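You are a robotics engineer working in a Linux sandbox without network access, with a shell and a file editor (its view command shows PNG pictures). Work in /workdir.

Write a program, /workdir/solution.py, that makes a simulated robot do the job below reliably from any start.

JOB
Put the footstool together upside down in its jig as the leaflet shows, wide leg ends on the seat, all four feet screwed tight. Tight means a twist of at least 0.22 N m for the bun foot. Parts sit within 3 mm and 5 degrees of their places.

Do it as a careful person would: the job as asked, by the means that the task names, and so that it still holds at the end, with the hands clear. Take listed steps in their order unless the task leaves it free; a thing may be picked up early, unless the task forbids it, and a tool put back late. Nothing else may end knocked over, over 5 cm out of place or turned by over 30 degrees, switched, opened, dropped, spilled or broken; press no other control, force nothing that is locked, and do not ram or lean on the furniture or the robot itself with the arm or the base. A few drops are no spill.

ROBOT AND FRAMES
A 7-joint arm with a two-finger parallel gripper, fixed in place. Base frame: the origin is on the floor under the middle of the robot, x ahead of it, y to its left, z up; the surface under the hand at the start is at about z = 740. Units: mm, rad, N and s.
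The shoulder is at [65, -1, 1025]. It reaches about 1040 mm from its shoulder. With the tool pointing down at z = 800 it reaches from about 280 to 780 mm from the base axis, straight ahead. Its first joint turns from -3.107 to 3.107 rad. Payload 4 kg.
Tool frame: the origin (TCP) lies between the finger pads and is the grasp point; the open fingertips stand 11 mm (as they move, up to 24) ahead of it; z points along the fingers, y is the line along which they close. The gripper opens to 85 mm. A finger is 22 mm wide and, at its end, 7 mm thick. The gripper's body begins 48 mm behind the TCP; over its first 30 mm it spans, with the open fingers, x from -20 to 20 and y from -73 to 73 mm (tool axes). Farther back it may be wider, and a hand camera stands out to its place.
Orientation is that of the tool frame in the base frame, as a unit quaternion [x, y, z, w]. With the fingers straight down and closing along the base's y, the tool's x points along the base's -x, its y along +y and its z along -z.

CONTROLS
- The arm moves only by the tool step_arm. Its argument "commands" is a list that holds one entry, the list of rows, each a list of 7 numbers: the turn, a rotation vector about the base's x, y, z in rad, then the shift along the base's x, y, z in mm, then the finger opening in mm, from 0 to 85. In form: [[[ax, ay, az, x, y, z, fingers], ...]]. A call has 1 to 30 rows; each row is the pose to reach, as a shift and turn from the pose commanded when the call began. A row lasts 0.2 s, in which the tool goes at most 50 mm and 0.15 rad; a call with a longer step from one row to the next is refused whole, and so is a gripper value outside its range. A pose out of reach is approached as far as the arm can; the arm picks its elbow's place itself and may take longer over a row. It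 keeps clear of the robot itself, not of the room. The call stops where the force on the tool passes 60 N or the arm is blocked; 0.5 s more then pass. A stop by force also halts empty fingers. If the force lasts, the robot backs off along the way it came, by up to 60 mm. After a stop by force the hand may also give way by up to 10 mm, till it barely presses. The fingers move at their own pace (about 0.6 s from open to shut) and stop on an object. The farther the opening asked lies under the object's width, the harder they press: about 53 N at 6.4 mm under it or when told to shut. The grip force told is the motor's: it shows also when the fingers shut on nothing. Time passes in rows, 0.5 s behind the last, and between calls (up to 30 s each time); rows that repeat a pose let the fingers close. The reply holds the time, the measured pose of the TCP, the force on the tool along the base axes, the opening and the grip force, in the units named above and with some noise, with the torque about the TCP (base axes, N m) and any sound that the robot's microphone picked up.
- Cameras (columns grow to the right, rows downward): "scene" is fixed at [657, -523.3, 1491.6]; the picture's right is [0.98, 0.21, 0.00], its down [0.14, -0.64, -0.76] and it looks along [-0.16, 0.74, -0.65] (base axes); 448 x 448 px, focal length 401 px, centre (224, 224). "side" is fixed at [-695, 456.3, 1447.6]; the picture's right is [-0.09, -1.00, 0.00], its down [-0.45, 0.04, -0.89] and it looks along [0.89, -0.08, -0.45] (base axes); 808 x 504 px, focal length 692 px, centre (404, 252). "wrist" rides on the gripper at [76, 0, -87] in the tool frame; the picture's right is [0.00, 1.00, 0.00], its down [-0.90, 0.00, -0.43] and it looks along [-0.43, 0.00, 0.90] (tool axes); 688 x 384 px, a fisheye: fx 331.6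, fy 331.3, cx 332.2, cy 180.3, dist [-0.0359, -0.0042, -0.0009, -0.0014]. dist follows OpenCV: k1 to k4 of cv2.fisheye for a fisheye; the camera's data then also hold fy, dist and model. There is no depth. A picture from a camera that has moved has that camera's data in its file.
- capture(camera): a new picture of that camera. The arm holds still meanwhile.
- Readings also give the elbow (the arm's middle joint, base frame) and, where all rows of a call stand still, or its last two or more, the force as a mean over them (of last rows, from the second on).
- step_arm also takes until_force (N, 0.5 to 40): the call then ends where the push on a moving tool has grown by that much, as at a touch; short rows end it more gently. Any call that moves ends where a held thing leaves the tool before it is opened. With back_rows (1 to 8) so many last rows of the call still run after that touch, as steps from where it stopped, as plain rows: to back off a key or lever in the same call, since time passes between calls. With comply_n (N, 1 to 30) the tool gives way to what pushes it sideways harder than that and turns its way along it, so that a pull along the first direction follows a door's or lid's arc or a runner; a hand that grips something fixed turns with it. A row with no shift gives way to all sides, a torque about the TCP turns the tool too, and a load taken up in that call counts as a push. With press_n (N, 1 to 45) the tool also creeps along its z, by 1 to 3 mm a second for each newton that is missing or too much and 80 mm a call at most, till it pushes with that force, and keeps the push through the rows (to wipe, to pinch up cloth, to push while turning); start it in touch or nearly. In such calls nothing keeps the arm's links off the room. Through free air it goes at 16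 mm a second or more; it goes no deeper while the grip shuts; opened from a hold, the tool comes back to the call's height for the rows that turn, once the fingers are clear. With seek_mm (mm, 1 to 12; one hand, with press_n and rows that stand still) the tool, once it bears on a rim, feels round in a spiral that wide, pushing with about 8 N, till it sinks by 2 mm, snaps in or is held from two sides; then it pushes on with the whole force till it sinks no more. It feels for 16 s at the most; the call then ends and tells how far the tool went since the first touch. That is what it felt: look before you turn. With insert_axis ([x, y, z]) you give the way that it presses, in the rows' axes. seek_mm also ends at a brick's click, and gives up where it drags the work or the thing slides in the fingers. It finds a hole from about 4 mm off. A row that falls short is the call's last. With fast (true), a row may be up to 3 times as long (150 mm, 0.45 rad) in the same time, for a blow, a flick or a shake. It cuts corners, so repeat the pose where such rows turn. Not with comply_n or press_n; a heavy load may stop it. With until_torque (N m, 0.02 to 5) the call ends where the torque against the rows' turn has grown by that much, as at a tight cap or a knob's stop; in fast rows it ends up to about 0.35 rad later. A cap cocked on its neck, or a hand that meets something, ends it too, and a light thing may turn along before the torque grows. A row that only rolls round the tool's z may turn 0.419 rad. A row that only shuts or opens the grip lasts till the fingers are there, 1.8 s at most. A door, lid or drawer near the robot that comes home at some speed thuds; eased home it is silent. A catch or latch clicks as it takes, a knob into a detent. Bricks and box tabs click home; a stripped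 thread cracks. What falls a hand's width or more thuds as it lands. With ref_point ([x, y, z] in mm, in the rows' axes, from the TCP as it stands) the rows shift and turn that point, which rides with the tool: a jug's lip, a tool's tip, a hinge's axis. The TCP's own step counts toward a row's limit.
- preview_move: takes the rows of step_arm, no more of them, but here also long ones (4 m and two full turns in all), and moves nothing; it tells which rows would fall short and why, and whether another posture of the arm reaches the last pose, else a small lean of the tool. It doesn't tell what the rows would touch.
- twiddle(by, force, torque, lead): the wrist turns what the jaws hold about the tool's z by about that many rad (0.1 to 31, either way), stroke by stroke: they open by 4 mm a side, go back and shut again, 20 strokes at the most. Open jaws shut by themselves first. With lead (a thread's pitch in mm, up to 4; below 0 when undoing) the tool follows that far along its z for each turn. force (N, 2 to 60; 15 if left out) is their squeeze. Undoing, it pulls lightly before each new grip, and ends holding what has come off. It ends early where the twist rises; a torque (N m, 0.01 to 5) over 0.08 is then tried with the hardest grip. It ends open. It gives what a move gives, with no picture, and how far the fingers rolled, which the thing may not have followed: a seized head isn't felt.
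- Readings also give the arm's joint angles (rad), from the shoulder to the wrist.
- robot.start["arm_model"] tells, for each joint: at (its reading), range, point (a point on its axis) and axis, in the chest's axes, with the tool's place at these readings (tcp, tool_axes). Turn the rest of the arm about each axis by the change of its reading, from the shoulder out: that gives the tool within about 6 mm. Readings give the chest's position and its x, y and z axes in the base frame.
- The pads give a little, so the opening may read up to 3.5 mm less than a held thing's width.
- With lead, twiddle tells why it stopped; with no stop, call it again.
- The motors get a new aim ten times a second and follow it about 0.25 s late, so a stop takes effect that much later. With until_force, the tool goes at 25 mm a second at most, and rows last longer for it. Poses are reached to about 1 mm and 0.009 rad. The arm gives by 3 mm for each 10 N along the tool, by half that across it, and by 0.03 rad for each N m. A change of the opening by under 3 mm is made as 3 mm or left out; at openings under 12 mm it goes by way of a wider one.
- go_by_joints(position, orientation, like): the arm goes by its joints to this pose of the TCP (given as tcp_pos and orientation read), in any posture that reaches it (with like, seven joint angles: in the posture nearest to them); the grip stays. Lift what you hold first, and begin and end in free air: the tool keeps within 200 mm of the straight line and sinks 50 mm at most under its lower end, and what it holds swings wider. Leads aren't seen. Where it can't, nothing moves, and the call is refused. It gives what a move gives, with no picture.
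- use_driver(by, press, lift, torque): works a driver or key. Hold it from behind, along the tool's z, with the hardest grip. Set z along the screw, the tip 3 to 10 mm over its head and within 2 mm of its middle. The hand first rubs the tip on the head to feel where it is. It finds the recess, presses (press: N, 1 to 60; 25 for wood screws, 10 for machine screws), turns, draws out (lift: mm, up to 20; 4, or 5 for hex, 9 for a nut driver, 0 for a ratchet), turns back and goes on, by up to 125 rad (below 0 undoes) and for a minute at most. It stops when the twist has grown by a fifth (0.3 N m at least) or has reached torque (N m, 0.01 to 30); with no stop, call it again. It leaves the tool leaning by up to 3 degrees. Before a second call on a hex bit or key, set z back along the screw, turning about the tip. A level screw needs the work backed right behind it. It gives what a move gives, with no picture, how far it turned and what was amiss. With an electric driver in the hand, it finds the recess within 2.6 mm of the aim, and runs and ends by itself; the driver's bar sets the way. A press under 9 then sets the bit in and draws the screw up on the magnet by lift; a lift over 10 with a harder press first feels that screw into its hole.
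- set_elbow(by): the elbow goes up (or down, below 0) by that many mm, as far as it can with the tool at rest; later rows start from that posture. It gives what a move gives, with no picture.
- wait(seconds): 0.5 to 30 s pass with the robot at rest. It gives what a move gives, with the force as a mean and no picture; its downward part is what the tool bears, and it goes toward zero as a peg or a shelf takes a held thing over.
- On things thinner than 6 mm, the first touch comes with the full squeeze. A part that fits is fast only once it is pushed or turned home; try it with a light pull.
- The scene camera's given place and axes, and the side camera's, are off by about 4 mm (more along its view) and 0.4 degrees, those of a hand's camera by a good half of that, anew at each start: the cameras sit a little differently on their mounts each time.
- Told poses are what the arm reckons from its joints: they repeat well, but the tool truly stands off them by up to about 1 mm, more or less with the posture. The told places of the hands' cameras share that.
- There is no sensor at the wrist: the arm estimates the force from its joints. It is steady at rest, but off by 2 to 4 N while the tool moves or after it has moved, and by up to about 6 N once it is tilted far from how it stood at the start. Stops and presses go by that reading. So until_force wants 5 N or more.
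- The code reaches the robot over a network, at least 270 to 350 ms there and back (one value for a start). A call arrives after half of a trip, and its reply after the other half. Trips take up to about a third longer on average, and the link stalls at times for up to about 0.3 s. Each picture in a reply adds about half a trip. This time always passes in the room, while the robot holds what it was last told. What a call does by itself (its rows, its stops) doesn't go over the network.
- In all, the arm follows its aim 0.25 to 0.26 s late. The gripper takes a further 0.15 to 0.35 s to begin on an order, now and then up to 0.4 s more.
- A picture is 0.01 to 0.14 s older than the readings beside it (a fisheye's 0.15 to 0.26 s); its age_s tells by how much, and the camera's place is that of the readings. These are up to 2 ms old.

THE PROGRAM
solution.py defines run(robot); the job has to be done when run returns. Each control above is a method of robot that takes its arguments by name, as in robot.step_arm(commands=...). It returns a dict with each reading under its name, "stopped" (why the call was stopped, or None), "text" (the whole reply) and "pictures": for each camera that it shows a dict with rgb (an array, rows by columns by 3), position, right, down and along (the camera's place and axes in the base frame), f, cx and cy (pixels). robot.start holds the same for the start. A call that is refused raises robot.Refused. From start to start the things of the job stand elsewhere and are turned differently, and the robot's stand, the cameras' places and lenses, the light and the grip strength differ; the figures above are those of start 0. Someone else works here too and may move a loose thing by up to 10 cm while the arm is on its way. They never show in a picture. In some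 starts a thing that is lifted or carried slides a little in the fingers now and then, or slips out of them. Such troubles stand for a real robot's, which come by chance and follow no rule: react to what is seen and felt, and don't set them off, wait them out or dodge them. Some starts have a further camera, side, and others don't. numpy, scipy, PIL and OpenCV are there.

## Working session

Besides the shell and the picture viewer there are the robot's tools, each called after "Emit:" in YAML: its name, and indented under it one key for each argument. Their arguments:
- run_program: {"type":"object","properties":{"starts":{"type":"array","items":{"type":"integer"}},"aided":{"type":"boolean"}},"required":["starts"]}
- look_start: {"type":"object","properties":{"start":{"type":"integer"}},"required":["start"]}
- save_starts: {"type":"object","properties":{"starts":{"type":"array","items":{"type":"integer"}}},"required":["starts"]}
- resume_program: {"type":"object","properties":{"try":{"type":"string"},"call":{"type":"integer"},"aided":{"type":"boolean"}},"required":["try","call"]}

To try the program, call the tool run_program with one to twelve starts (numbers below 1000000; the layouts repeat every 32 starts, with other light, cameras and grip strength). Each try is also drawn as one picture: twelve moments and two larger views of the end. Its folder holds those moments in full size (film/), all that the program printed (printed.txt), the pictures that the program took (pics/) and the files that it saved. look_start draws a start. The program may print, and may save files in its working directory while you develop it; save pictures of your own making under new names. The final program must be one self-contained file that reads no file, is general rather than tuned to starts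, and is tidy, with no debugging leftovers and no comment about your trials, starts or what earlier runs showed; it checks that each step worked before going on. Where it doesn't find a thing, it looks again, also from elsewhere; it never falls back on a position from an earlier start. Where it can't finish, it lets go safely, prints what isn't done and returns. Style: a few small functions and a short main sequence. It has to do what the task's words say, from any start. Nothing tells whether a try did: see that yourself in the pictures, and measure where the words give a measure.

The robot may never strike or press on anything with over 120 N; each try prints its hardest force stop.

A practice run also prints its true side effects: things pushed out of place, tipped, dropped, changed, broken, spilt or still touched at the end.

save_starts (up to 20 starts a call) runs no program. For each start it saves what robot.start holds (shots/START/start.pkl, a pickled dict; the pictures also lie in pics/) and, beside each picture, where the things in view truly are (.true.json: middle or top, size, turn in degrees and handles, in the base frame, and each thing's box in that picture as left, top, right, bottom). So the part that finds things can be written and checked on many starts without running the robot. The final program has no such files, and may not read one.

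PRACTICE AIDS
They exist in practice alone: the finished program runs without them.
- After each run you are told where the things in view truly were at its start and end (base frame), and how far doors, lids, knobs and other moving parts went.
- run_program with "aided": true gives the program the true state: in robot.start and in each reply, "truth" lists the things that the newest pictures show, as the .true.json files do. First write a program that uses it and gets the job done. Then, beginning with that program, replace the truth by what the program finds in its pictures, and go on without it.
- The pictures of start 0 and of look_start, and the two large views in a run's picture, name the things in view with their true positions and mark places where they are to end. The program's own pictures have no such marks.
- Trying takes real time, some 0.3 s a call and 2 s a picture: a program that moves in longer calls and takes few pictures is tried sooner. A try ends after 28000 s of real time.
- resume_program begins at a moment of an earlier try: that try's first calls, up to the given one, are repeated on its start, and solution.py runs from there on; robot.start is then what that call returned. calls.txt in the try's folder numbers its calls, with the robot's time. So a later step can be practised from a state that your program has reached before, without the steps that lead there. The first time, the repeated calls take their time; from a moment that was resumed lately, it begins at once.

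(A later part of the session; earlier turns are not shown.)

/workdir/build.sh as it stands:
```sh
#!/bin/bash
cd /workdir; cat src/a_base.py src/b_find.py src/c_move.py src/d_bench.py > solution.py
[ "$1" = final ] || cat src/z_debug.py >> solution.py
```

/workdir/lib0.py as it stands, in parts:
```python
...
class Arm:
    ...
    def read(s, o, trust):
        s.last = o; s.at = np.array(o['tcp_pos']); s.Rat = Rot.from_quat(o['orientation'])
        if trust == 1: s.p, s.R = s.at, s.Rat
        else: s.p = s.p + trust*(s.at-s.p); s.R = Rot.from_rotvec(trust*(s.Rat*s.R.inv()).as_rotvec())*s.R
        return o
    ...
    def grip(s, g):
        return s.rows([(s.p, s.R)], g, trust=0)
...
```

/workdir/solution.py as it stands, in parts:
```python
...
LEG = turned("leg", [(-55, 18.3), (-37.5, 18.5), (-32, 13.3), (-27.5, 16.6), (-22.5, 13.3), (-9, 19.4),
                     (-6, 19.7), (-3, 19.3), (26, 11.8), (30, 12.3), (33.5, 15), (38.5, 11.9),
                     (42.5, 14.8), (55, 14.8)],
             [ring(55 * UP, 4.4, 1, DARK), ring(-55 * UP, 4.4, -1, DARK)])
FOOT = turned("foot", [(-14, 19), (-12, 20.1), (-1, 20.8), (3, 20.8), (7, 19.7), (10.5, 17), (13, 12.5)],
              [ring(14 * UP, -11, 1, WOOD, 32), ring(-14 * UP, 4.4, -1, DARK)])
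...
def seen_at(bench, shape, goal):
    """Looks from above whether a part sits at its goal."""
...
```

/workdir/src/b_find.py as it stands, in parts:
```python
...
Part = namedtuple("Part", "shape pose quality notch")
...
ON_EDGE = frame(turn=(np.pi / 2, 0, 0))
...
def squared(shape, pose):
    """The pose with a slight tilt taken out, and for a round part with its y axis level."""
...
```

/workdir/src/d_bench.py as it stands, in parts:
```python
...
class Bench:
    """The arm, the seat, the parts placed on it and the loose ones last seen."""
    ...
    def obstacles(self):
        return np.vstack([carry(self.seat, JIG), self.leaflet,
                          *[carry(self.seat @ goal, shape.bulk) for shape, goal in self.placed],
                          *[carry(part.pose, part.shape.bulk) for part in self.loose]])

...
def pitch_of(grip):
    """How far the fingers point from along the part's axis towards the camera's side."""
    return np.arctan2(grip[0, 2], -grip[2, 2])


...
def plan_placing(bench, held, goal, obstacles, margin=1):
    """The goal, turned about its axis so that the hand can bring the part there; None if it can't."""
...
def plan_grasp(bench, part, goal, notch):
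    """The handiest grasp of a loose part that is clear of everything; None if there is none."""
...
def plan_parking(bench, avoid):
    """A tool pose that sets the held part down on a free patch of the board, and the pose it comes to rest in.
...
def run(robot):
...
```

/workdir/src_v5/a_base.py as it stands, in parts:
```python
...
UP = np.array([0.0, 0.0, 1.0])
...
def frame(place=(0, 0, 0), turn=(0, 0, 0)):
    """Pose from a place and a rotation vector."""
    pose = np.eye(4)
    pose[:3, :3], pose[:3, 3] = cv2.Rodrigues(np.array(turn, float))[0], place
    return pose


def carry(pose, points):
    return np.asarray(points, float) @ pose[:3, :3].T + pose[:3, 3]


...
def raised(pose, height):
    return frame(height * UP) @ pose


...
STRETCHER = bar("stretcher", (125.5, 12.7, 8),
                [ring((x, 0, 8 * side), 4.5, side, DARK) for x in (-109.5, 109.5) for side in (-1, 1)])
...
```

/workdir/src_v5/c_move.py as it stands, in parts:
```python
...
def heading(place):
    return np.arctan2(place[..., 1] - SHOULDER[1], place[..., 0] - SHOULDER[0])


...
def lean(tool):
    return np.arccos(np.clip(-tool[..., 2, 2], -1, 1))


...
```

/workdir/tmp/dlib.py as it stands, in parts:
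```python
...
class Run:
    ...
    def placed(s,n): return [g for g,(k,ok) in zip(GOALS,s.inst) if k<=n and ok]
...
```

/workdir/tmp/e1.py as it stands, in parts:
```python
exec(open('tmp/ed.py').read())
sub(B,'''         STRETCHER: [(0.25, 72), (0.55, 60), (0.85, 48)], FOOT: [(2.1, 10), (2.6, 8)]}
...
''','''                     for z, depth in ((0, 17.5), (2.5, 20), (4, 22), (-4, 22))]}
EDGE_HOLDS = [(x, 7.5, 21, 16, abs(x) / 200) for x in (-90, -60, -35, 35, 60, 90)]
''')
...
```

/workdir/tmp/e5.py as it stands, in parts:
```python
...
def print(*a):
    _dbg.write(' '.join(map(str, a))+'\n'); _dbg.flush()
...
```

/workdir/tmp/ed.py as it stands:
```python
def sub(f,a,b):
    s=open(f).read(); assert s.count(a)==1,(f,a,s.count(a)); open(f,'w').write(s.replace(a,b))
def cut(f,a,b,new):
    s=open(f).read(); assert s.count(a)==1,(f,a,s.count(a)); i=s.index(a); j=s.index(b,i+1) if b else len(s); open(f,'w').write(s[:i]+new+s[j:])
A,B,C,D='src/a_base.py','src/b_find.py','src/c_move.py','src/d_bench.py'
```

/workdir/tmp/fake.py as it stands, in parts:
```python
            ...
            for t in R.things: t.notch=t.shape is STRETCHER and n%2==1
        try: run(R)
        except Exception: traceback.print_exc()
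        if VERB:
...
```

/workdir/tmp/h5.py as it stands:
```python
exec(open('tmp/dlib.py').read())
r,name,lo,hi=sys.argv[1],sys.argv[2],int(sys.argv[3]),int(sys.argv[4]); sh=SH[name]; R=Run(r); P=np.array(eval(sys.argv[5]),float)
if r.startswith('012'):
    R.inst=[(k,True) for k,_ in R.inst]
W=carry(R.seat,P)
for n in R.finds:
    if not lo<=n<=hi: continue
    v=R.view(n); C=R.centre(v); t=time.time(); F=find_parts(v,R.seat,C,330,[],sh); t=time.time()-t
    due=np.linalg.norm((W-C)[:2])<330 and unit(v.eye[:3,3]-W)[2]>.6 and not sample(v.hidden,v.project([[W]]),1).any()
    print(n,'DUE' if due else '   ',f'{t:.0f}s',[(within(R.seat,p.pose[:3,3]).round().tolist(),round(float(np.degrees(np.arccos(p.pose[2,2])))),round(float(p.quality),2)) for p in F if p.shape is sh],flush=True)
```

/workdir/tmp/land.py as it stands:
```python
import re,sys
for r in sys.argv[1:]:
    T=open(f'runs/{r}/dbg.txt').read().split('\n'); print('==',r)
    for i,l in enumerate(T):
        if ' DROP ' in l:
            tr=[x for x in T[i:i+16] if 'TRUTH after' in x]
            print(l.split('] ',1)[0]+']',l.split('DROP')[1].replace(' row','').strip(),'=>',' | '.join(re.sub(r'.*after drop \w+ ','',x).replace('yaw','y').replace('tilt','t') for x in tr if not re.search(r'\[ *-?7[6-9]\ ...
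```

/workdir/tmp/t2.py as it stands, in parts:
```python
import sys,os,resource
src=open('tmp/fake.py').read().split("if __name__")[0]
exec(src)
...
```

```bash
cd /workdir && python - <<'E'
exec(open('tmp/ed.py').read())
sub(D,'EDGE_HOLDS = [(x, 7.5, 21, 16, abs(x) / 200) for x in (-90, -60, -35, 35, 60, 90)]','EDGE_HOLDS = [(x, 7.5, 21, 16, abs(abs(x) - 60) / 200) for x in (-90, -60, -35, 35, 60, 90)]')
sub('tmp/fake.py',"        try: run(R)\n","""        if 'edge' in sys.argv:
            t=[t for t in R.things if t.shape is STRETCHER][n%2]; t.pose=raised(t.pose,4.7)@ON_EDGE
        try: run(R)
""")
E
(OMP_NUM_THREADS=1 timeout 560 python tmp/fake.py 1 edge v > tmp/o1.txt & OMP_NUM_THREADS=1 timeout 560 python tmp/fake.py 8 edge v > tmp/o2.txt; wait); grep -v -E "leg|foot" tmp/o1.txt | sed -n 8,70p | cut -c1-200; tail -1 tmp/o1.txt; tail -1 tmp/o2.txt
```

```text
357     19s [([-14.0, 5.0, 73.0], 26, 0.66)]
359     27s []
361     20s []
363 DUE 22s [([44.0, 51.0, 13.0], 90, 0.77)]
365 DUE 11s [([48.0, 47.0, 22.0], 90, 0.82)]
rue 0.2s
   [89] plan_grasp [('stretcher', array([ 451., -325.,  760.]), np.float64(1.0))] -> None 0.0s
   [91] plan_grasp [('stretcher', array([ 450., -325.,  760.]), np.float64(1.0))] -> lean 0.00 roll 0.64 pitch 0.00 z 18 open 50 0.1s
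   [93] plan_grasp [('stretcher', array([ 450., -326.,  760.]), np.float64(1.0))] -> lean 0.00 roll 0.64 pitch 0.00 z 18 open 50 0.1s
   [99] close_in [('stretcher', array([ 450., -326.,  760.]), np.float64(1.0))] -> True 0.7s
   [99] pick [('stretcher', array([ 451., -325.,  760.]), np.float64(1.0))] -> True 10.5s
   [106] onto_rods [''] -> True 0.8s
   [109] slide_home [''] -> True 0.0s
   [109] plan_grasp [('stretcher', array([ 453., -390.,  765.]), np.float64(0.0))] -> lean 0.00 roll 0.72 pitch 0.00 z 0 open 40 0.0s
   [111] plan_grasp [('stretcher', array([ 450., -391.,  765.]), np.float64(0.0))] -> lean 0.00 roll 0.71 pitch 0.00 z 0 open 40 0.0s
   [117] close_in [('stretcher', array([ 450., -391.,  765.]), np.float64(0.0))] -> True 1.1s
   [117] pick [('stretcher', array([ 453., -390.,  765.]), np.float64(0.0))] -> True 4.4s
   [121] park [] -> None 0.4s
   [121] plan_grasp [('stretcher', array([ 470., -315.,  760.]), np.float64(1.0))] -> None 0.0s
   [123] pick [('stretcher', array([ 470., -315.,  760.]), np.float64(1.0))] -> False 3.5s
   [165] plan_grasp [('stretcher', array([ 470., -315.,  760.]), np.float64(1.0))] -> None 0.0s
   [167] pick [('stretcher', array([ 470., -315.,  760.]), np.float64(1.0))] -> False 2.9s
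   [169] plan_grasp [('stretcher', array([ 470., -315.,  760.]), np.float64(1.0))] -> lean 1.04 roll 0.83 pitch -2.10 z -15 open 50 0.1s
   [171] plan_grasp [('stretcher', array([ 470., -315.,  760.]), np.float64(1.0))] -> lean 1.04 roll 0.83 pitch -2.10 z -15 open 50 0.1s
   [177] close_in [('stretcher', array([ 470., -315.,  760.]), np.float64(1.0))] -> True 0.8s
   [177] pick [('stretcher', array([ 470., -315.,  760.]), np.float64(1.0))] -> True 3.9s
   [181] park [] -> None 0.6s
   [181] plan_grasp [('stretcher', array([ 390., -355.,  760.]), np.float64(1.0))] -> None 0.0s
   [183] plan_grasp [('stretcher', array([ 385., -358.,  760.]), np.float64(1.0))] -> lean 0.00 roll 1.27 pitch 0.00 z 18 open 50 0.1s
   [185] plan_grasp [('stretcher', array([ 384., -358.,  760.]), np.float64(1.0))] -> lean 0.00 roll 1.27 pitch 0.00 z 18 open 50 0.1s
   [191] close_in [('stretcher', array([ 384., -358.,  760.]), np.float64(1.0))] -> True 0.7s
   [191] pick [('stretcher', array([ 390., -355.,  760.]), np.float64(1.0))] -> True 8.6s
   [198] onto_rods [''] -> True 1.0s
   [201] slide_home [''] -> True 0.1s
   [217] onto_rods [''] -> True 0.9s
   [218] slide_home [''] -> True 0.0s
   [233] screw [''] -> True 0.8s
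   [249] onto_rods [''] -> True 1.1s
   [250] slide_home [''] -> True 0.0s
   [265] screw [''] -> True 0.5s
   [281] onto_rods [''] -> True 1.0s
   [282] slide_home [''] -> True 0.0s
   [297] screw [''] -> True 0.5s
   [313] onto_rods [''] -> True 1.1s
   [314] slide_home [''] -> True 0.0s
   [329] screw [''] -> True 0.5s
   [333] withdraw [] -> None 0.0s
   [334] recover [] -> None 0.0s
stretcher [  0.   0. 118.] [0. 0. 1.]
stretcher [  0.   0. 118.] [0. 0. 1.]
   sim 652 calls 334 real 149 warn [] fails {'plan_grasp': 4, 'pick': 2} parks 2 z [863, 863, 863, 863, 926, 926, 948, 948, 948, 948] [True, False]
   sim 652 calls 334 real 149 warn [] fails {'plan_grasp': 4, 'pick': 2} parks 2 z [863, 863, 863, 863, 926, 926, 948, 948, 948, 948] [True, False]
   sim 611 calls 309 real 142 warn [] fails {'plan_grasp': 2, 'pick': 1} parks 1 z [863, 863, 863, 863, 926, 926, 948, 948, 948, 948] [True, False]
```

```bash
cd /workdir && pkill -f h5.py; cat > src/z_resume.py <<'E'

# ---- practice from the middle of a try: skips what is already in place, and the feet
_install = install
_skip = [True]
def install(bench, shape, goal, near, *a):
    if shape is FOOT: return False
    if _skip[0] and shape is LEG and seen_at(bench, shape, goal):
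        bench.placed.append((shape, goal)); return True
    if _skip[0]: near = (0, 0)
    _skip[0] = False
    return _install(bench, shape, goal, near, *a)
E
./build.sh && cat src/z_resume.py >> solution.py && python -c "import ast;ast.parse(open('solution.py').read())"; sed -n '254,260p' runs/020_start139/calls.txt | cut -c1-150; sed -n '278,283p' runs/020_start143/calls.txt | cut -c1-150
```

```text
254 503.2 s step_arm
255 504.2 s step_arm
256 506.4 s go_by_joints
257 508.2 s step_arm
258 508.6 s capture
259 510.2 s step_arm
260 510.6 s capture
278 531.8 s go_by_joints
279 533.5 s step_arm
280 533.7 s capture
281 535.3 s step_arm
282 535.6 s capture
283 538.5 s step_arm
```

Emit:
resume_program:
  try: "020_start139"
  call: 257

```text
start 139: the program ran to its end; ended at 1251 s after 282 calls; force stops 0; side effects: fs leg was dropped, not set down; fs bar was dropped, not set down; fs leg was dropped, not set down; picture: runs/021_start139/film.png
truly, at the start (base frame, mm): turned stool leg middle [145.0, 524.0, 807.0], turned -159.0 degrees; turned stool leg middle [360.0, 636.0, 807.0], turned 73.0 degrees; turned stool leg middle [249.0, 475.0, 807.0], turned -125.0 degrees; turned stool leg middle [365.0, 522.0, 807.0], turned 92.0 degrees; notched stretcher middle [619.0, 159.0, 760.0], turned 45.0 degrees; notched stretcher middle [665.0, 113.0, 760.0], turned 45.0 degrees; bun foot middle [602.0, -47.0, 766.0], turned 165.0 degrees; bun foot middle [754.0, -25.0, 766.0], turned 129.0 degrees; bun foot middle [701.0, 21.0, 766.0], turned 10.0 degrees; bun foot middle [871.0, 116.0, 766.0], turned 80.0 degrees; padded stool top middle [488.0, 304.0, 850.0], turned -45.0 degrees; stool jig middle [467.0, 283.0, 761.0], turned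 -45.0 degrees
truly, at the end (base frame, mm): turned stool leg middle [487.0, 415.0, 863.0], turned 165.0 degrees; turned stool leg middle [487.0, 194.0, 863.0], turned 158.0 degrees; turned stool leg middle [377.0, 305.0, 863.0], turned 9.0 degrees; turned stool leg middle [598.0, 304.0, 863.0], turned 62.0 degrees; notched stretcher middle [488.0, 305.0, 926.0], turned 90.0 degrees; notched stretcher middle [487.0, 305.0, 926.0], turned 0.0 degrees; bun foot middle [602.0, -47.0, 766.0], turned 165.0 degrees; bun foot middle [754.0, -25.0, 766.0], turned 129.0 degrees; bun foot middle [701.0, 22.0, 766.0], turned 10.0 degrees; bun foot middle [871.0, 116.0, 766.0], turned 80.0 degrees; padded stool top middle [487.0, 304.0, 850.0], turned -45.0 degrees; stool jig middle [467.0, 283.0, 761.0], turned -45.0 degrees; footstool leaflet middle [656.0, 512.0, 873.0], turned -46.0 degrees
Not done: screwing on the feet, and what follows it.
```

```bash
cd /workdir; grep -v -E "fit |find_parts" runs/021_start139/dbg.txt | cut -c1-170 | head -120; cat runs/020_start139/printed.txt; python tmp/land.py 020_start139
```

```text
[17 t536] find_seat  -> True (2.1s)
[19 t541] seen_at leg -> True (0.1s)
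[21 t544] seen_at leg -> True (0.1s)
[23 t547] seen_at leg -> True (0.1s)
[25 t550] seen_at leg -> True (0.1s)
[27 t553] plan_grasp stretcher[531. 377. 821.] up0.00 q0.66 -> lean 0.15 roll 2.50 pitch -1.57 z 0 open 40 (0.1s)
[29 t564] plan_grasp stretcher[416. 362. 821.] up0.00 q0.76 -> lean 0.15 roll -0.81 pitch 1.57 z 0 open 40 (0.0s)
[31 t573] pick stretcher[531. 377. 821.] up0.00 q0.66 -> False (2.3s)
[31 t573] plan_grasp stretcher[664. 114. 760.] up1.00 q0.85 -> None (0.0s)
[33 t578] pick stretcher[664. 114. 760.] up1.00 q0.85 -> False (1.7s)
[38 t592] plan_grasp stretcher[488. 370. 821.] up0.00 q0.70 -> lean 0.00 roll -0.66 pitch 0.00 z 0 open 40 (0.0s)
[40 t597] plan_grasp stretcher[486. 370. 821.] up0.00 q0.82 -> lean 0.00 roll -0.66 pitch 0.00 z 0 open 40 (0.0s)
[46 t605] close_in stretcher[486. 370. 821.] up0.00 q0.82 -> True (0.2s)
[46 t605] pick stretcher[488. 370. 821.] up0.00 q0.70 -> True (1.2s)
[48 t614]    stop: stopped in row 9: the force on the tool changed by as much as was aske [151.4, 465.8, 788.5] [2.0, 0.0, -1.9]
[49 t615]    stop: stopped in row 1: the force on the tool changed by as much as was aske [151.5, 465.8, 788.5] [-0.6, -0.2, -0.1]
[50 t616] park  -> None (0.2s)
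[50 t616] plan_grasp stretcher[167. 527. 760.] up1.00 q1.00 -> None (0.0s)
[52 t620] pick stretcher[167. 527. 760.] up1.00 q1.00 -> False (1.2s)
[73 t682] plan_grasp stretcher[626.  73. 761.] up1.00 q0.80 -> None (0.0s)
[75 t687] pick stretcher[626.  73. 761.] up1.00 q0.80 -> False (1.6s)
[99 t758] plan_grasp stretcher[176. 524. 760.] up1.00 q0.70 -> lean 1.04 roll -0.32 pitch -2.10 z -15 open 50 (0.0s)
[101 t771] plan_grasp stretcher[177. 522. 760.] up1.00 q0.76 -> lean 1.04 roll -0.32 pitch -2.10 z -15 open 50 (0.0s)
[107 t780] close_in stretcher[177. 522. 760.] up1.00 q0.76 -> True (0.2s)
[107 t780] pick stretcher[176. 524. 760.] up1.00 q0.70 -> True (1.1s)
[109 t790]    stop: stopped in row 9: the force on the tool changed by as much as was aske [190.1, 526.9, 887.2] [-0.2, -0.4, 0.9]
[111 t793] park  -> None (0.2s)
[111 t793] plan_grasp stretcher[223. 527. 760.] up1.00 q1.00 -> None (0.0s)
[113 t797] pick stretcher[223. 527. 760.] up1.00 q1.00 -> False (1.2s)
[133 t862] plan_grasp stretcher[642.  89. 760.] up1.00 q0.91 -> None (0.0s)
[135 t868] pick stretcher[642.  89. 760.] up1.00 q0.91 -> False (1.6s)
[159 t937] plan_grasp stretcher[665. 112. 760.] up1.00 q0.83 -> lean 1.04 roll 0.66 pitch -2.10 z -15 open 50 (0.0s)
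[161 t944] plan_grasp stretcher[666. 114. 760.] up1.00 q0.85 -> lean 1.04 roll 0.66 pitch -2.10 z -15 open 50 (0.0s)
[167 t952] close_in stretcher[666. 114. 760.] up1.00 q0.85 -> True (0.1s)
[167 t952] pick stretcher[665. 112. 760.] up1.00 q0.83 -> True (1.5s)
[170 t964]    stop: stopped in row 8: the force on the tool changed by as much as was aske [606.0, 110.4, 913.4] [0.2, -1.4, -0.2]
[172 t967] park  -> None (0.2s)
[172 t967] plan_grasp stretcher[596.  94. 760.] up1.00 q1.00 -> None (0.0s)
[174 t972] plan_grasp stretcher[590.  78. 760.] up1.00 q0.81 N -> lean 0.00 roll 0.84 pitch 0.00 z 18 open 50 (0.0s)
[176 t977] plan_grasp stretcher[590.  77. 760.] up1.00 q0.76 N -> lean 0.00 roll 0.84 pitch 0.00 z 18 open 50 (0.0s)
[182 t986] close_in stretcher[590.  77. 760.] up1.00 q0.76 N -> True (0.2s)
[182 t986] pick stretcher[596.  94. 760.] up1.00 q1.00 -> True (3.7s)
[189 t995] onto_rods [  0.   0. 118.] -> True (0.3s)
[191 t999] slide_home [  0.   0. 118.] -> True (0.0s)
[191 t999] install stretcher -> True (136.8s)
[246 t1171] plan_grasp stretcher[213. 475. 765.] up0.00 q0.78 -> lean 0.00 roll 1.26 pitch 0.00 z 0 open 40 (0.0s)
[248 t1188] plan_grasp stretcher[209. 478. 765.] up0.00 q0.67 -> lean 0.00 roll 1.24 pitch 0.00 z 0 open 40 (0.0s)
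[254 t1197] close_in stretcher[209. 478. 765.] up0.00 q0.67 -> True (0.3s)
[254 t1197] pick stretcher[213. 475. 765.] up0.00 q0.78 -> True (2.2s)
[256 t1206]    stop: stopped in row 9: the force on the tool changed by as much as was aske [200.5, 582.3, 788.8] [1.3, 0.2, 2.5]
[257 t1207]    stop: stopped in row 1: the force on the tool changed by as much as was aske [200.1, 582.4, 788.7] [-0.3, -1.4, 0.7]
[258 t1209] park  -> None (0.2s)
[258 t1209] plan_grasp stretcher[167. 527. 760.] up1.00 q1.00 -> None (0.0s)
[260 t1212] plan_grasp stretcher[175. 513. 760.] up1.00 q0.82 -> lean 0.00 roll -0.04 pitch 0.00 z 18 open 50 (0.1s)
[262 t1216] plan_grasp stretcher[175. 514. 760.] up1.00 q0.75 -> lean 0.00 roll -0.03 pitch 0.00 z 18 open 50 (0.1s)
[268 t1226] close_in stretcher[175. 514. 760.] up1.00 q0.75 -> True (0.2s)
[268 t1226] pick stretcher[167. 527. 760.] up1.00 q1.00 -> True (4.4s)
[275 t1236] onto_rods [  0.   0. 118.] -> True (0.5s)
[277 t1240] slide_home [  0.   0. 118.] -> True (0.0s)
[277 t1240] install stretcher -> True (105.2s)
[281 t1249] withdraw  -> None (0.0s)
[282 t1250] recover  -> None (0.0s)
[282 t1250] end
The footstool is assembled and its feet are tight.
== 020_start139
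[24 t52] leg 2 of 16 at [-50. 288. 131.] => [-89. 398.  -1.] t 0 y -159.0 | [142. 327.  -1.] t 0 y 73.0 | [ -8. 364. -37.] t 94 y -168.0 | [ 66. 242.  -1.] t 0 y 92.0
[63 t121] leg 7 of 16 at [ 69. 209. 219.] => [-90. 398.  -1.] t 0 y -159.0 | [-24. 197. -37.] t 94 y 142.0 | [ -8. 364. -37.] t 94 y -168.0
[129 t245] leg 2 of 23 at [-10. 361.  82.] => [-89. 399.  -1.] t 0 y -159.0 | [  1. 379. -37.] t 94 y -169.0
[176 t343] leg 5 of 26 at [-41. 358. 145.] => [ 28. 309. -37.] t 94 y -96.0
[251 t498] stretcher 10 of 14 at [  0. -31. 173.] => [45. 51. 13.] t 90 y 7.0 | [  -8. -260.  -48.] t 180 y 45.0
[481 t1316] foot 2 of 15 at [-167. -329.   78.] => [-167. -331.  -42.] t 0 y 165.0 | [ -42. -421.  -42.] t 0 y 129.0 | [ -46. -350.  -42.] t 0 y 10.0 | [ 141. -403.  -42.] t 0 y 80.0
[523 t1395] foot 7 of 13 at [ -42. -266.  178.] => [ -43. -420.  -42.] t 0 y 129.0 | [ -42. -222.  -42.] t 0 y 31.0 | [ 140. -402.  -42.] t 0 y 80.0
[563 t1459] foot 4 of 21 at [ -62. -401.  158.] => [ -63. -402.  -42.] t 0 y 126.0 | [ 140. -402.  -42.] t 0 y 80.0
[612 t1556] foot 11 of 23 at [ 100. -189.  218.] => [ 78.  80. 145.] t 0 y 170.0 | [  96. -157.  -42.] t 0 y 98.0
```

View /workdir/runs/021_start139/film.png

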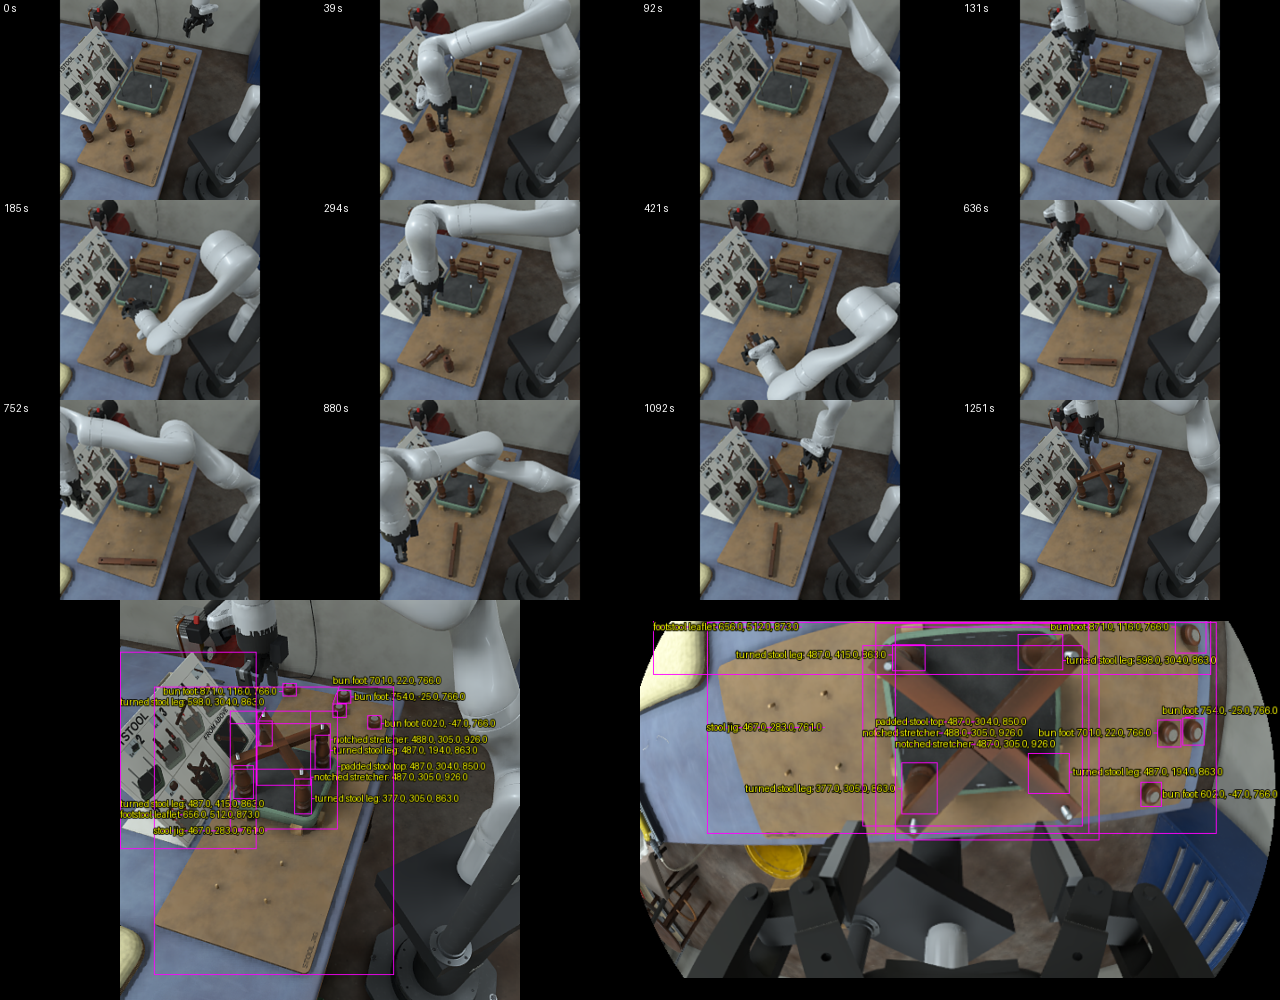

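```bash
cd /workdir && cat > tmp/t2.py <<'E'
exec(open('tmp/dlib.py').read())
R=Run('020_start136')
class Rb: start=R.L[253][2]
b=Bench(Rb()); b.seat=R.seat; b.placed=R.placed(200)
up=Part(LEG,frame(carry(R.seat,[-79,376,-1])),0,False)
P=frame([270,555,771],(heading(np.array([270,555,771]))+np.pi)*UP)@frame(turn=(0,1.63,0))
goal=frame((78,78,55))
for k in range(6):
    part=Part(LEG,squared(LEG,P),1,False); b.loose=[up,part]
    g=plan_grasp(b,part,goal,False)
    print(k,P[:3,3],'hold z',g.held.grip[2,3].round(),'pitch',pitch_of(g.held.grip).round(2),'lean',lean(g.tool).round(2))
    b.loose=[up]; b.arm.held=g.held; b.arm.pose=b.arm.aim=g.tool
    if plan_placing(b,g.held,goal,b.obstacles()) is not None: print('placed'); break
    t,P=plan_parking(b,[]); b.parked.append(P[:3,3]); print('   parked',P[:3,3],P[2,2].round(2))
E
OMP_NUM_THREADS=1 python tmp/t2.py; grep -l "pitch -2\.[0-9]* z -" runs/01[1378]_*/dbg.txt
```

```text
runs/013_start61/dbg.txtTraceback (most recent call last):
  File "/workdir/tmp/t2.py", line 4, in <module>
    b=Bench(Rb()); b.seat=R.seat; b.placed=R.placed(200)
  File "<string>", line 701, in __init__
  File "<string>", line 613, in __init__
  File "<string>", line 616, in note
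KeyError: 'gripper_width'
```

```bash
cd /workdir && sed -i 's/R.L\[253\]\[2\]/R.L[0][2]/' tmp/t2.py && OMP_NUM_THREADS=1 python tmp/t2.py
```

```text
0 [270. 555. 771.] hold z -40.0 pitch -0.9 lean 0.73
   parked [270.34 553.89 771.3 ] -0.06
1 [270.34 553.89 771.3 ] hold z -40.0 pitch -0.9 lean 0.73
   parked [351.28 471.91 771.3 ] -0.06
2 [351.28 471.91 771.3 ] hold z 55.0 pitch -0.75 lean 0.88
   parked [307.78 428.48 807.  ] 1.0
3 [307.78 428.48 807.  ] hold z 49.0 pitch 0.0 lean 0.0
placed
```

```bash
cd /workdir && rm -rf src_v6 && cp -r src src_v6 && ./build.sh final && wc -l solution.py && python -m pyflakes solution.py 2>&1 | head; grep -n -i -E "open\(|pickle|debug|truth|trial|start [0-9]" solution.py; awk 'length>116' solution.py; tail -20 solution.py; md5sum solution.py
```

```text
1274 solution.py
python3.13: No module named pyflakes
        if not (install(bench, FOOT, frame((*rod, 145)), (-20, -380)) and fasten(bench, frame((*rod, 145)))):
            return "screwing on the feet"
    return None


def run(robot):
    bench = Bench(robot)
    try:
        failed = assemble(bench)
    except (Upset, robot.Refused) as trouble:
        failed = f"the step under way ({trouble})"
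    if bench.seat is not None:
        with suppress(Upset, robot.Refused):
            if bench.arm.held:
                park(bench)
            recover(bench)
    if failed:
        print(f"Not done: {failed}, and what follows it.")
    else:
        print("The footstool is assembled and its feet are tight.")
603c5a96f597a159899e590c3f924378  solution.py
```

Emit:
run_program:
  starts: [162,164,166,170,173,175,180,183,184,189,190,191]

```text
start 162: the program ran to its end; ended at 796 s after 319 calls; force stops 0; side effects: none; picture: runs/022_start162/film.png
truly, at the start (base frame, mm): turned stool leg middle [261.0, 586.0, 807.0], turned -165.0 degrees; turned stool leg middle [379.0, 605.0, 807.0], turned -153.0 degrees; turned stool leg middle [295.0, 527.0, 807.0], turned -39.0 degrees; turned stool leg middle [440.0, 690.0, 807.0], turned 114.0 degrees; notched stretcher middle [689.0, 230.0, 760.0], turned 45.0 degrees; notched stretcher middle [735.0, 184.0, 760.0], turned 45.0 degrees; bun foot middle [735.0, 5.0, 766.0], turned 31.0 degrees; bun foot middle [757.0, 127.0, 766.0], turned -172.0 degrees; bun foot middle [605.0, 68.0, 766.0], turned -152.0 degrees; bun foot middle [894.0, 120.0, 766.0], turned -169.0 degrees
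truly, at the end (base frame, mm): turned stool leg middle [668.0, 375.0, 863.0], turned 152.0 degrees; turned stool leg middle [559.0, 487.0, 863.0], turned -168.0 degrees; turned stool leg middle [558.0, 266.0, 863.0], turned -75.0 degrees; turned stool leg middle [448.0, 377.0, 863.0], turned 100.0 degrees; notched stretcher middle [559.0, 376.0, 926.0], turned 0.0 degrees; notched stretcher middle [559.0, 377.0, 926.0], turned 89.0 degrees; bun foot middle [558.0, 266.0, 948.0], turned 38.0 degrees; bun foot middle [560.0, 487.0, 948.0], turned -143.0 degrees; bun foot middle [669.0, 376.0, 948.0], turned -161.0 degrees; bun foot middle [448.0, 378.0, 948.0], turned -150.0 degrees; padded stool top middle [559.0, 377.0, 850.0], turned -46.0 degrees; stool jig middle [537.0, 354.0, 761.0], turned -45.0 degrees
The footstool is assembled and its feet are tight.

start 164: the program ran to its end; ended at 702 s after 269 calls; force stops 0; side effects: none; picture: runs/022_start164/film.png
truly, at the start (base frame, mm): turned stool leg middle [418.0, 213.0, 807.0], turned 42.0 degrees; turned stool leg middle [572.0, 183.0, 807.0], turned 27.0 degrees; turned stool leg middle [345.0, 202.0, 807.0], turned -28.0 degrees; turned stool leg middle [510.0, 240.0, 807.0], turned -90.0 degrees; notched stretcher middle [450.0, -275.0, 760.0], turned 0.0 degrees; notched stretcher middle [450.0, -340.0, 760.0], turned 0.0 degrees; bun foot middle [315.0, -419.0, 766.0], turned 38.0 degrees; bun foot middle [298.0, -508.0, 766.0], turned -174.0 degrees; bun foot middle [463.0, -532.0, 760.0], turned 131.0 degrees; bun foot middle [573.0, -510.0, 766.0], turned -47.0 degrees; padded stool top middle [460.0, -80.0, 850.0], turned -90.0 degrees; stool jig middle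 [430.0, -80.0, 761.0], turned -90.0 degrees
truly, at the end (base frame, mm): turned stool leg middle [381.0, -156.0, 863.0], turned -21.0 degrees; turned stool leg middle [383.0, 1.0, 863.0], turned 6.0 degrees; turned stool leg middle [538.0, -158.0, 863.0], turned -79.0 degrees; turned stool leg middle [539.0, -2.0, 863.0], turned -119.0 degrees; notched stretcher middle [461.0, -79.0, 926.0], turned -46.0 degrees; notched stretcher middle [461.0, -78.0, 926.0], turned 44.0 degrees; bun foot middle [537.0, -158.0, 948.0], turned 49.0 degrees; bun foot middle [381.0, -156.0, 948.0], turned -148.0 degrees; bun foot middle [384.0, 0.0, 948.0], turned -135.0 degrees; bun foot middle [540.0, -2.0, 948.0], turned -28.0 degrees; padded stool top middle [460.0, -79.0, 850.0], turned -91.0 degrees; stool jig middle [430.0, -80.0, 761.0], turned -90.0 degrees
The footstool is assembled and its feet are tight.

start 166: the program ran to its end; ended at 824 s after 323 calls; force stops 0; side effects: none; picture: runs/022_start166/film.png
truly, at the start (base frame, mm): turned stool leg middle [191.0, 447.0, 807.0], turned -78.0 degrees; turned stool leg middle [438.0, 604.0, 759.0], turned 136.0 degrees; turned stool leg middle [232.0, 298.0, 807.0], turned -111.0 degrees; turned stool leg middle [293.0, 530.0, 807.0], turned -35.0 degrees; notched stretcher middle [619.0, 88.0, 760.0], turned 45.0 degrees; notched stretcher middle [665.0, 42.0, 760.0], turned 45.0 degrees; bun foot middle [594.0, -129.0, 766.0], turned 115.0 degrees; bun foot middle [760.0, -81.0, 766.0], turned -96.0 degrees; bun foot middle [677.0, -184.0, 766.0], turned -141.0 degrees; bun foot middle [835.0, -28.0, 766.0], turned -55.0 degrees; padded stool top middle [488.0, 233.0, 850.0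], turned -45.0 degrees; stool jig middle [467.0, 212.0, 761.0], turned -45.0 degrees
truly, at the end (base frame, mm): turned stool leg middle [485.0, 122.0, 863.0], turned -132.0 degrees; turned stool leg middle [375.0, 233.0, 863.0], turned 148.0 degrees; turned stool leg middle [596.0, 232.0, 863.0], turned -140.0 degrees; turned stool leg middle [487.0, 344.0, 863.0], turned -57.0 degrees; notched stretcher middle [486.0, 233.0, 926.0], turned 0.0 degrees; notched stretcher middle [486.0, 234.0, 926.0], turned 90.0 degrees; bun foot middle [596.0, 232.0, 948.0], turned 127.0 degrees; bun foot middle [487.0, 343.0, 948.0], turned -47.0 degrees; bun foot middle [485.0, 123.0, 948.0], turned -115.0 degrees; bun foot middle [376.0, 234.0, 948.0], turned -38.0 degrees; padded stool top middle [486.0, 233.0, 850.0], turned -45.0 degrees; stool jig middle [467.0, 212.0, 761.0], turned -45.0 degrees
The footstool is assembled and its feet are tight.

start 170: the program ran to its end; ended at 1301 s after 527 calls; force stops 0; side effects: none; picture: runs/022_start170/film.png
truly, at the start (base frame, mm): turned stool leg middle [122.0, 409.0, 807.0], turned -78.0 degrees; turned stool leg middle [264.0, 578.0, 807.0], turned -116.0 degrees; turned stool leg middle [78.0, 462.0, 807.0], turned 96.0 degrees; turned stool leg middle [239.0, 652.0, 807.0], turned 63.0 degrees; notched stretcher middle [513.0, 194.0, 760.0], turned 45.0 degrees; notched stretcher middle [559.0, 148.0, 760.0], turned 45.0 degrees; bun foot middle [648.0, -42.0, 759.0], turned -113.0 degrees; bun foot middle [589.0, 70.0, 766.0], turned 120.0 degrees; bun foot middle [694.0, 33.0, 766.0], turned 61.0 degrees; bun foot middle [730.0, 177.0, 766.0], turned 90.0 degrees; padded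 stool top middle [382.0, 339.0, 850.0], turned -45.0 degrees
truly, at the end (base frame, mm): turned stool leg middle [380.0, 230.0, 863.0], turned 86.0 degrees; turned stool leg middle [272.0, 342.0, 863.0], turned 32.0 degrees; turned stool leg middle [493.0, 339.0, 863.0], turned 55.0 degrees; turned stool leg middle [385.0, 450.0, 863.0], turned 47.0 degrees; notched stretcher middle [383.0, 341.0, 926.0], turned -1.0 degrees; notched stretcher middle [383.0, 342.0, 926.0], turned 89.0 degrees; bun foot middle [272.0, 343.0, 948.0], turned -12.0 degrees; bun foot middle [493.0, 338.0, 948.0], turned 111.0 degrees; bun foot middle [380.0, 230.0, 948.0], turned 90.0 degrees; bun foot middle [384.0, 451.0, 948.0], turned 122.0 degrees; padded stool top middle [382.0, 341.0, 850.0], turned -46.0 degrees; stool jig middle [360.0, 318.0, 761.0], turned -45.0 degrees
The footstool is assembled and its feet are tight.

start 173: the program ran to its end; ended at 787 s after 317 calls; force stops 0; side effects: none; picture: runs/022_start173/film.png
truly, at the start (base frame, mm): turned stool leg middle [223.0, 363.0, 807.0], turned 0.0 degrees; turned stool leg middle [442.0, 619.0, 759.0], turned 140.0 degrees; turned stool leg middle [130.0, 348.0, 807.0], turned -88.0 degrees; turned stool leg middle [304.0, 488.0, 807.0], turned -178.0 degrees; notched stretcher middle [583.0, 124.0, 760.0], turned 45.0 degrees; notched stretcher middle [629.0, 78.0, 760.0], turned 45.0 degrees; bun foot middle [575.0, -131.0, 766.0], turned -161.0 degrees; bun foot middle [681.0, 14.0, 766.0], turned -97.0 degrees; bun foot middle [773.0, -64.0, 757.0], turned 154.0 degrees; bun foot middle [746.0, 53.0, 766.0], turned 110.0 degrees; padded stool top middle [452.0,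 269.0, 850.0], turned -45.0 degrees; stool jig middle [431.0, 248.0, 761.0], turned -45.0 degrees
truly, at the end (base frame, mm): turned stool leg middle [562.0, 268.0, 863.0], turned -37.0 degrees; turned stool leg middle [342.0, 272.0, 863.0], turned 89.0 degrees; turned stool leg middle [451.0, 160.0, 863.0], turned -153.0 degrees; turned stool leg middle [454.0, 381.0, 863.0], turned 163.0 degrees; notched stretcher middle [453.0, 271.0, 926.0], turned -1.0 degrees; notched stretcher middle [453.0, 271.0, 926.0], turned 89.0 degrees; bun foot middle [343.0, 272.0, 948.0], turned -114.0 degrees; bun foot middle [563.0, 269.0, 948.0], turned -99.0 degrees; bun foot middle [455.0, 381.0, 948.0], turned -166.0 degrees; bun foot middle [451.0, 160.0, 948.0], turned 121.0 degrees; padded stool top middle [453.0, 270.0, 850.0], turned -46.0 degrees; stool jig middle [431.0, 248.0, 761.0], turned -45.0 degrees
The footstool is assembled and its feet are tight.

start 175: the program ran to its end; ended at 839 s after 387 calls; force stops 0; side effects: none; picture: runs/022_start175/film.png
truly, at the start (base frame, mm): turned stool leg middle [318.0, 569.0, 807.0], turned 123.0 degrees; turned stool leg middle [446.0, 625.0, 807.0], turned -121.0 degrees; turned stool leg middle [172.0, 525.0, 807.0], turned 47.0 degrees; turned stool leg middle [375.0, 605.0, 807.0], turned 75.0 degrees; notched stretcher middle [654.0, 195.0, 760.0], turned 45.0 degrees; notched stretcher middle [700.0, 149.0, 760.0], turned 45.0 degrees; bun foot middle [607.0, -6.0, 766.0], turned 15.0 degrees; bun foot middle [749.0, 80.0, 766.0], turned -35.0 degrees; bun foot middle [709.0, -7.0, 766.0], turned -162.0 degrees; bun foot middle [832.0, 96.0, 766.0], turned -165.0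 degrees
truly, at the end (base frame, mm): turned stool leg middle [523.0, 228.0, 863.0], turned 87.0 degrees; turned stool leg middle [413.0, 339.0, 863.0], turned -133.0 degrees; turned stool leg middle [633.0, 338.0, 863.0], turned -1.0 degrees; turned stool leg middle [523.0, 449.0, 863.0], turned 58.0 degrees; notched stretcher middle [523.0, 338.0, 926.0], turned 0.0 degrees; notched stretcher middle [523.0, 338.0, 926.0], turned 90.0 degrees; bun foot middle [633.0, 339.0, 948.0], turned 15.0 degrees; bun foot middle [523.0, 449.0, 948.0], turned 1.0 degrees; bun foot middle [523.0, 229.0, 948.0], turned -145.0 degrees; bun foot middle [413.0, 339.0, 948.0], turned -140.0 degrees; padded stool top middle [523.0, 339.0, 850.0], turned -45.0 degrees; stool jig middle [502.0, 318.0, 761.0], turned -45.0 degrees
The footstool is assembled and its feet are tight.

start 180: the program ran to its end; ended at 686 s after 267 calls; force stops 0; side effects: none; picture: runs/022_start180/film.png
truly, at the start (base frame, mm): turned stool leg middle [286.0, 441.0, 807.0], turned -20.0 degrees; turned stool leg middle [336.0, 576.0, 807.0], turned 87.0 degrees; turned stool leg middle [131.0, 375.0, 807.0], turned 56.0 degrees; turned stool leg middle [261.0, 530.0, 807.0], turned -45.0 degrees; notched stretcher middle [788.0, -68.0, 748.0], turned -139.0 degrees; notched stretcher middle [629.0, 78.0, 760.0], turned 45.0 degrees; bun foot middle [556.0, -116.0, 766.0], turned -75.0 degrees; bun foot middle [475.0, -30.0, 766.0], turned -68.0 degrees; bun foot middle [655.0, -5.0, 766.0], turned 40.0 degrees; bun foot middle [759.0, 12.0, 766.0], turned -41.0 degrees; padded stool top middle [452.0, 269.0, 850.0], turned -45.0 degrees; stool jig middle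 [431.0, 248.0, 761.0], turned -45.0 degrees
truly, at the end (base frame, mm): turned stool leg middle [562.0, 269.0, 863.0], turned -53.0 degrees; turned stool leg middle [342.0, 270.0, 863.0], turned 52.0 degrees; turned stool leg middle [450.0, 159.0, 863.0], turned -8.0 degrees; turned stool leg middle [453.0, 380.0, 863.0], turned -69.0 degrees; notched stretcher middle [453.0, 270.0, 926.0], turned 180.0 degrees; notched stretcher middle [452.0, 270.0, 926.0], turned 89.0 degrees; bun foot middle [562.0, 269.0, 948.0], turned -58.0 degrees; bun foot middle [451.0, 159.0, 948.0], turned -55.0 degrees; bun foot middle [341.0, 271.0, 948.0], turned 86.0 degrees; bun foot middle [453.0, 380.0, 948.0], turned -10.0 degrees; padded stool top middle [452.0, 270.0, 850.0], turned -46.0 degrees; stool jig middle [431.0, 248.0, 761.0], turned -45.0 degrees
The footstool is assembled and its feet are tight.

start 183: the program ran to its end; ended at 866 s after 331 calls; force stops 0; side effects: none; picture: runs/022_start183/film.png
truly, at the start (base frame, mm): turned stool leg middle [401.0, 429.0, 807.0], turned 66.0 degrees; turned stool leg middle [512.0, 503.0, 807.0], turned -135.0 degrees; turned stool leg middle [273.0, 463.0, 807.0], turned -46.0 degrees; turned stool leg middle [440.0, 480.0, 807.0], turned 151.0 degrees; notched stretcher middle [725.0, 124.0, 760.0], turned 45.0 degrees; notched stretcher middle [771.0, 78.0, 760.0], turned 45.0 degrees; bun foot middle [773.0, -111.0, 766.0], turned -115.0 degrees; bun foot middle [862.0, -5.0, 766.0], turned 55.0 degrees; bun foot middle [643.0, -58.0, 766.0], turned 146.0 degrees; bun foot middle [986.0, 77.0, 766.0], turned -3.0 degrees
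truly, at the end (base frame, mm): turned stool leg middle [704.0, 268.0, 863.0], turned 44.0 degrees; turned stool leg middle [593.0, 379.0, 863.0], turned -153.0 degrees; turned stool leg middle [483.0, 270.0, 863.0], turned 18.0 degrees; turned stool leg middle [592.0, 158.0, 863.0], turned 115.0 degrees; notched stretcher middle [593.0, 269.0, 926.0], turned 0.0 degrees; notched stretcher middle [593.0, 269.0, 926.0], turned 89.0 degrees; bun foot middle [592.0, 159.0, 948.0], turned -109.0 degrees; bun foot middle [594.0, 379.0, 948.0], turned 84.0 degrees; bun foot middle [704.0, 268.0, 948.0], turned 146.0 degrees; bun foot middle [483.0, 270.0, 948.0], turned 24.0 degrees; padded stool top middle [593.0, 269.0, 850.0], turned -45.0 degrees; stool jig middle [573.0, 247.0, 761.0], turned -45.0 degrees
The footstool is assembled and its feet are tight.

start 184: the program ran to its end; ended at 745 s after 289 calls; force stops 0; side effects: none; picture: runs/022_start184/film.png
truly, at the start (base frame, mm): turned stool leg middle [67.0, 531.0, 807.0], turned 8.0 degrees; turned stool leg middle [314.0, 513.0, 807.0], turned -75.0 degrees; turned stool leg middle [87.0, 384.0, 807.0], turned 119.0 degrees; turned stool leg middle [271.0, 565.0, 807.0], turned -11.0 degrees; notched stretcher middle [548.0, 159.0, 760.0], turned 45.0 degrees; notched stretcher middle [594.0, 113.0, 760.0], turned 45.0 degrees; bun foot middle [643.0, -84.0, 766.0], turned -151.0 degrees; bun foot middle [448.0, -4.0, 766.0], turned -49.0 degrees; bun foot middle [723.0, -40.0, 758.0], turned 110.0 degrees; bun foot middle [744.0, 37.0, 766.0], turned 23.0 degrees; padded stool top middle [417.0, 304.0, 850.0], turned -45.0 degrees; stool jig middle [396.0, 283.0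, 761.0], turned -45.0 degrees
truly, at the end (base frame, mm): turned stool leg middle [416.0, 197.0, 863.0], turned -52.0 degrees; turned stool leg middle [527.0, 307.0, 863.0], turned -109.0 degrees; turned stool leg middle [417.0, 418.0, 863.0], turned 78.0 degrees; turned stool leg middle [307.0, 307.0, 863.0], turned -35.0 degrees; notched stretcher middle [417.0, 307.0, 926.0], turned -1.0 degrees; notched stretcher middle [417.0, 308.0, 926.0], turned 90.0 degrees; bun foot middle [527.0, 306.0, 948.0], turned -148.0 degrees; bun foot middle [306.0, 307.0, 948.0], turned -16.0 degrees; bun foot middle [417.0, 417.0, 948.0], turned 172.0 degrees; bun foot middle [416.0, 197.0, 948.0], turned 52.0 degrees; padded stool top middle [417.0, 307.0, 850.0], turned -45.0 degrees; stool jig middle [396.0, 284.0, 761.0], turned -45.0 degrees
The footstool is assembled and its feet are tight.

start 189: the program ran to its end; ended at 973 s after 411 calls; force stops 0; side effects: none; picture: runs/022_start189/film.png
truly, at the start (base frame, mm): turned stool leg middle [237.0, 471.0, 807.0], turned 78.0 degrees; turned stool leg middle [457.0, 528.0, 807.0], turned -105.0 degrees; turned stool leg middle [259.0, 550.0, 807.0], turned 132.0 degrees; turned stool leg middle [411.0, 608.0, 807.0], turned -69.0 degrees; notched stretcher middle [689.0, 159.0, 760.0], turned 45.0 degrees; notched stretcher middle [735.0, 113.0, 760.0], turned 45.0 degrees; bun foot middle [776.0, 66.0, 766.0], turned 126.0 degrees; bun foot middle [699.0, -101.0, 766.0], turned 26.0 degrees; bun foot middle [839.0, -80.0, 754.0], turned -138.0 degrees; bun foot middle [928.0, 145.0, 766.0], turned -76.0 degrees; padded stool top middle [558.0, 304.0, 850.0], turned -45.0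 degrees; stool jig middle [537.0, 283.0, 761.0], turned -45.0 degrees
truly, at the end (base frame, mm): turned stool leg middle [668.0, 303.0, 863.0], turned 39.0 degrees; turned stool leg middle [558.0, 194.0, 863.0], turned -164.0 degrees; turned stool leg middle [448.0, 304.0, 863.0], turned 107.0 degrees; turned stool leg middle [558.0, 414.0, 863.0], turned -85.0 degrees; notched stretcher middle [557.0, 305.0, 926.0], turned 0.0 degrees; notched stretcher middle [558.0, 305.0, 926.0], turned 90.0 degrees; bun foot middle [669.0, 304.0, 948.0], turned 113.0 degrees; bun foot middle [448.0, 304.0, 948.0], turned 57.0 degrees; bun foot middle [558.0, 194.0, 948.0], turned -106.0 degrees; bun foot middle [559.0, 414.0, 948.0], turned -60.0 degrees; padded stool top middle [558.0, 304.0, 850.0], turned -45.0 degrees; stool jig middle [538.0, 283.0, 761.0], turned -45.0 degrees
The footstool is assembled and its feet are tight.

start 190: the program ran to its end; ended at 813 s after 310 calls; force stops 0; side effects: none; picture: runs/022_start190/film.png
truly, at the start (base frame, mm): turned stool leg middle [178.0, 365.0, 807.0], turned 126.0 degrees; turned stool leg middle [310.0, 482.0, 807.0], turned 12.0 degrees; turned stool leg middle [213.0, 424.0, 807.0], turned -111.0 degrees; turned stool leg middle [435.0, 626.0, 759.0], turned -41.0 degrees; notched stretcher middle [583.0, 124.0, 760.0], turned 45.0 degrees; notched stretcher middle [629.0, 78.0, 760.0], turned 45.0 degrees; bun foot middle [588.0, -73.0, 766.0], turned -99.0 degrees; bun foot middle [697.0, -91.0, 766.0], turned 94.0 degrees; bun foot middle [788.0, -58.0, 754.0], turned -29.0 degrees; bun foot middle [851.0, 22.0, 759.0], turned 54.0 degrees; padded stool top middle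 [452.0, 269.0, 850.0], turned -45.0 degrees; stool jig middle [431.0, 248.0, 761.0], turned -45.0 degrees
truly, at the end (base frame, mm): turned stool leg middle [451.0, 159.0, 863.0], turned 68.0 degrees; turned stool leg middle [563.0, 269.0, 863.0], turned -21.0 degrees; turned stool leg middle [453.0, 381.0, 863.0], turned -137.0 degrees; turned stool leg middle [342.0, 271.0, 863.0], turned -57.0 degrees; notched stretcher middle [452.0, 271.0, 926.0], turned 0.0 degrees; notched stretcher middle [452.0, 270.0, 926.0], turned 89.0 degrees; bun foot middle [562.0, 269.0, 948.0], turned -98.0 degrees; bun foot middle [451.0, 160.0, 948.0], turned 101.0 degrees; bun foot middle [453.0, 381.0, 948.0], turned 32.0 degrees; bun foot middle [342.0, 271.0, 948.0], turned 69.0 degrees; padded stool top middle [452.0, 270.0, 850.0], turned -46.0 degrees; stool jig middle [431.0, 248.0, 761.0], turned -45.0 degrees
The footstool is assembled and its feet are tight.

start 191: the program ran to its end; ended at 722 s after 279 calls; force stops 0; side effects: none; picture: runs/022_start191/film.png
truly, at the start (base frame, mm): turned stool leg middle [186.0, 494.0, 807.0], turned -20.0 degrees; turned stool leg middle [314.0, 445.0, 807.0], turned 8.0 degrees; turned stool leg middle [165.0, 351.0, 807.0], turned -131.0 degrees; turned stool leg middle [389.0, 528.0, 807.0], turned -172.0 degrees; notched stretcher middle [619.0, 89.0, 760.0], turned 45.0 degrees; notched stretcher middle [665.0, 43.0, 760.0], turned 45.0 degrees; bun foot middle [786.0, -134.0, 754.0], turned 151.0 degrees; bun foot middle [716.0, -110.0, 766.0], turned -73.0 degrees; bun foot middle [580.0, -134.0, 766.0], turned 31.0 degrees; bun foot middle [838.0, 76.0, 766.0], turned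 -86.0 degrees; padded stool top middle [488.0, 234.0, 850.0], turned -45.0 degrees; stool jig middle [467.0, 212.0, 761.0], turned -45.0 degrees
truly, at the end (base frame, mm): turned stool leg middle [490.0, 346.0, 863.0], turned -53.0 degrees; turned stool leg middle [486.0, 124.0, 863.0], turned -38.0 degrees; turned stool leg middle [599.0, 232.0, 863.0], turned -176.0 degrees; turned stool leg middle [378.0, 237.0, 863.0], turned 144.0 degrees; notched stretcher middle [489.0, 235.0, 926.0], turned -1.0 degrees; notched stretcher middle [489.0, 235.0, 926.0], turned 89.0 degrees; bun foot middle [490.0, 345.0, 948.0], turned -164.0 degrees; bun foot middle [599.0, 233.0, 948.0], turned -68.0 degrees; bun foot middle [486.0, 124.0, 948.0], turned 61.0 degrees; bun foot middle [378.0, 237.0, 948.0], turned -79.0 degrees; padded stool top middle [488.0, 235.0, 850.0], turned -46.0 degrees; stool jig middle [467.0, 212.0, 761.0], turned -45.0 degrees
The footstool is assembled and its feet are tight.
```

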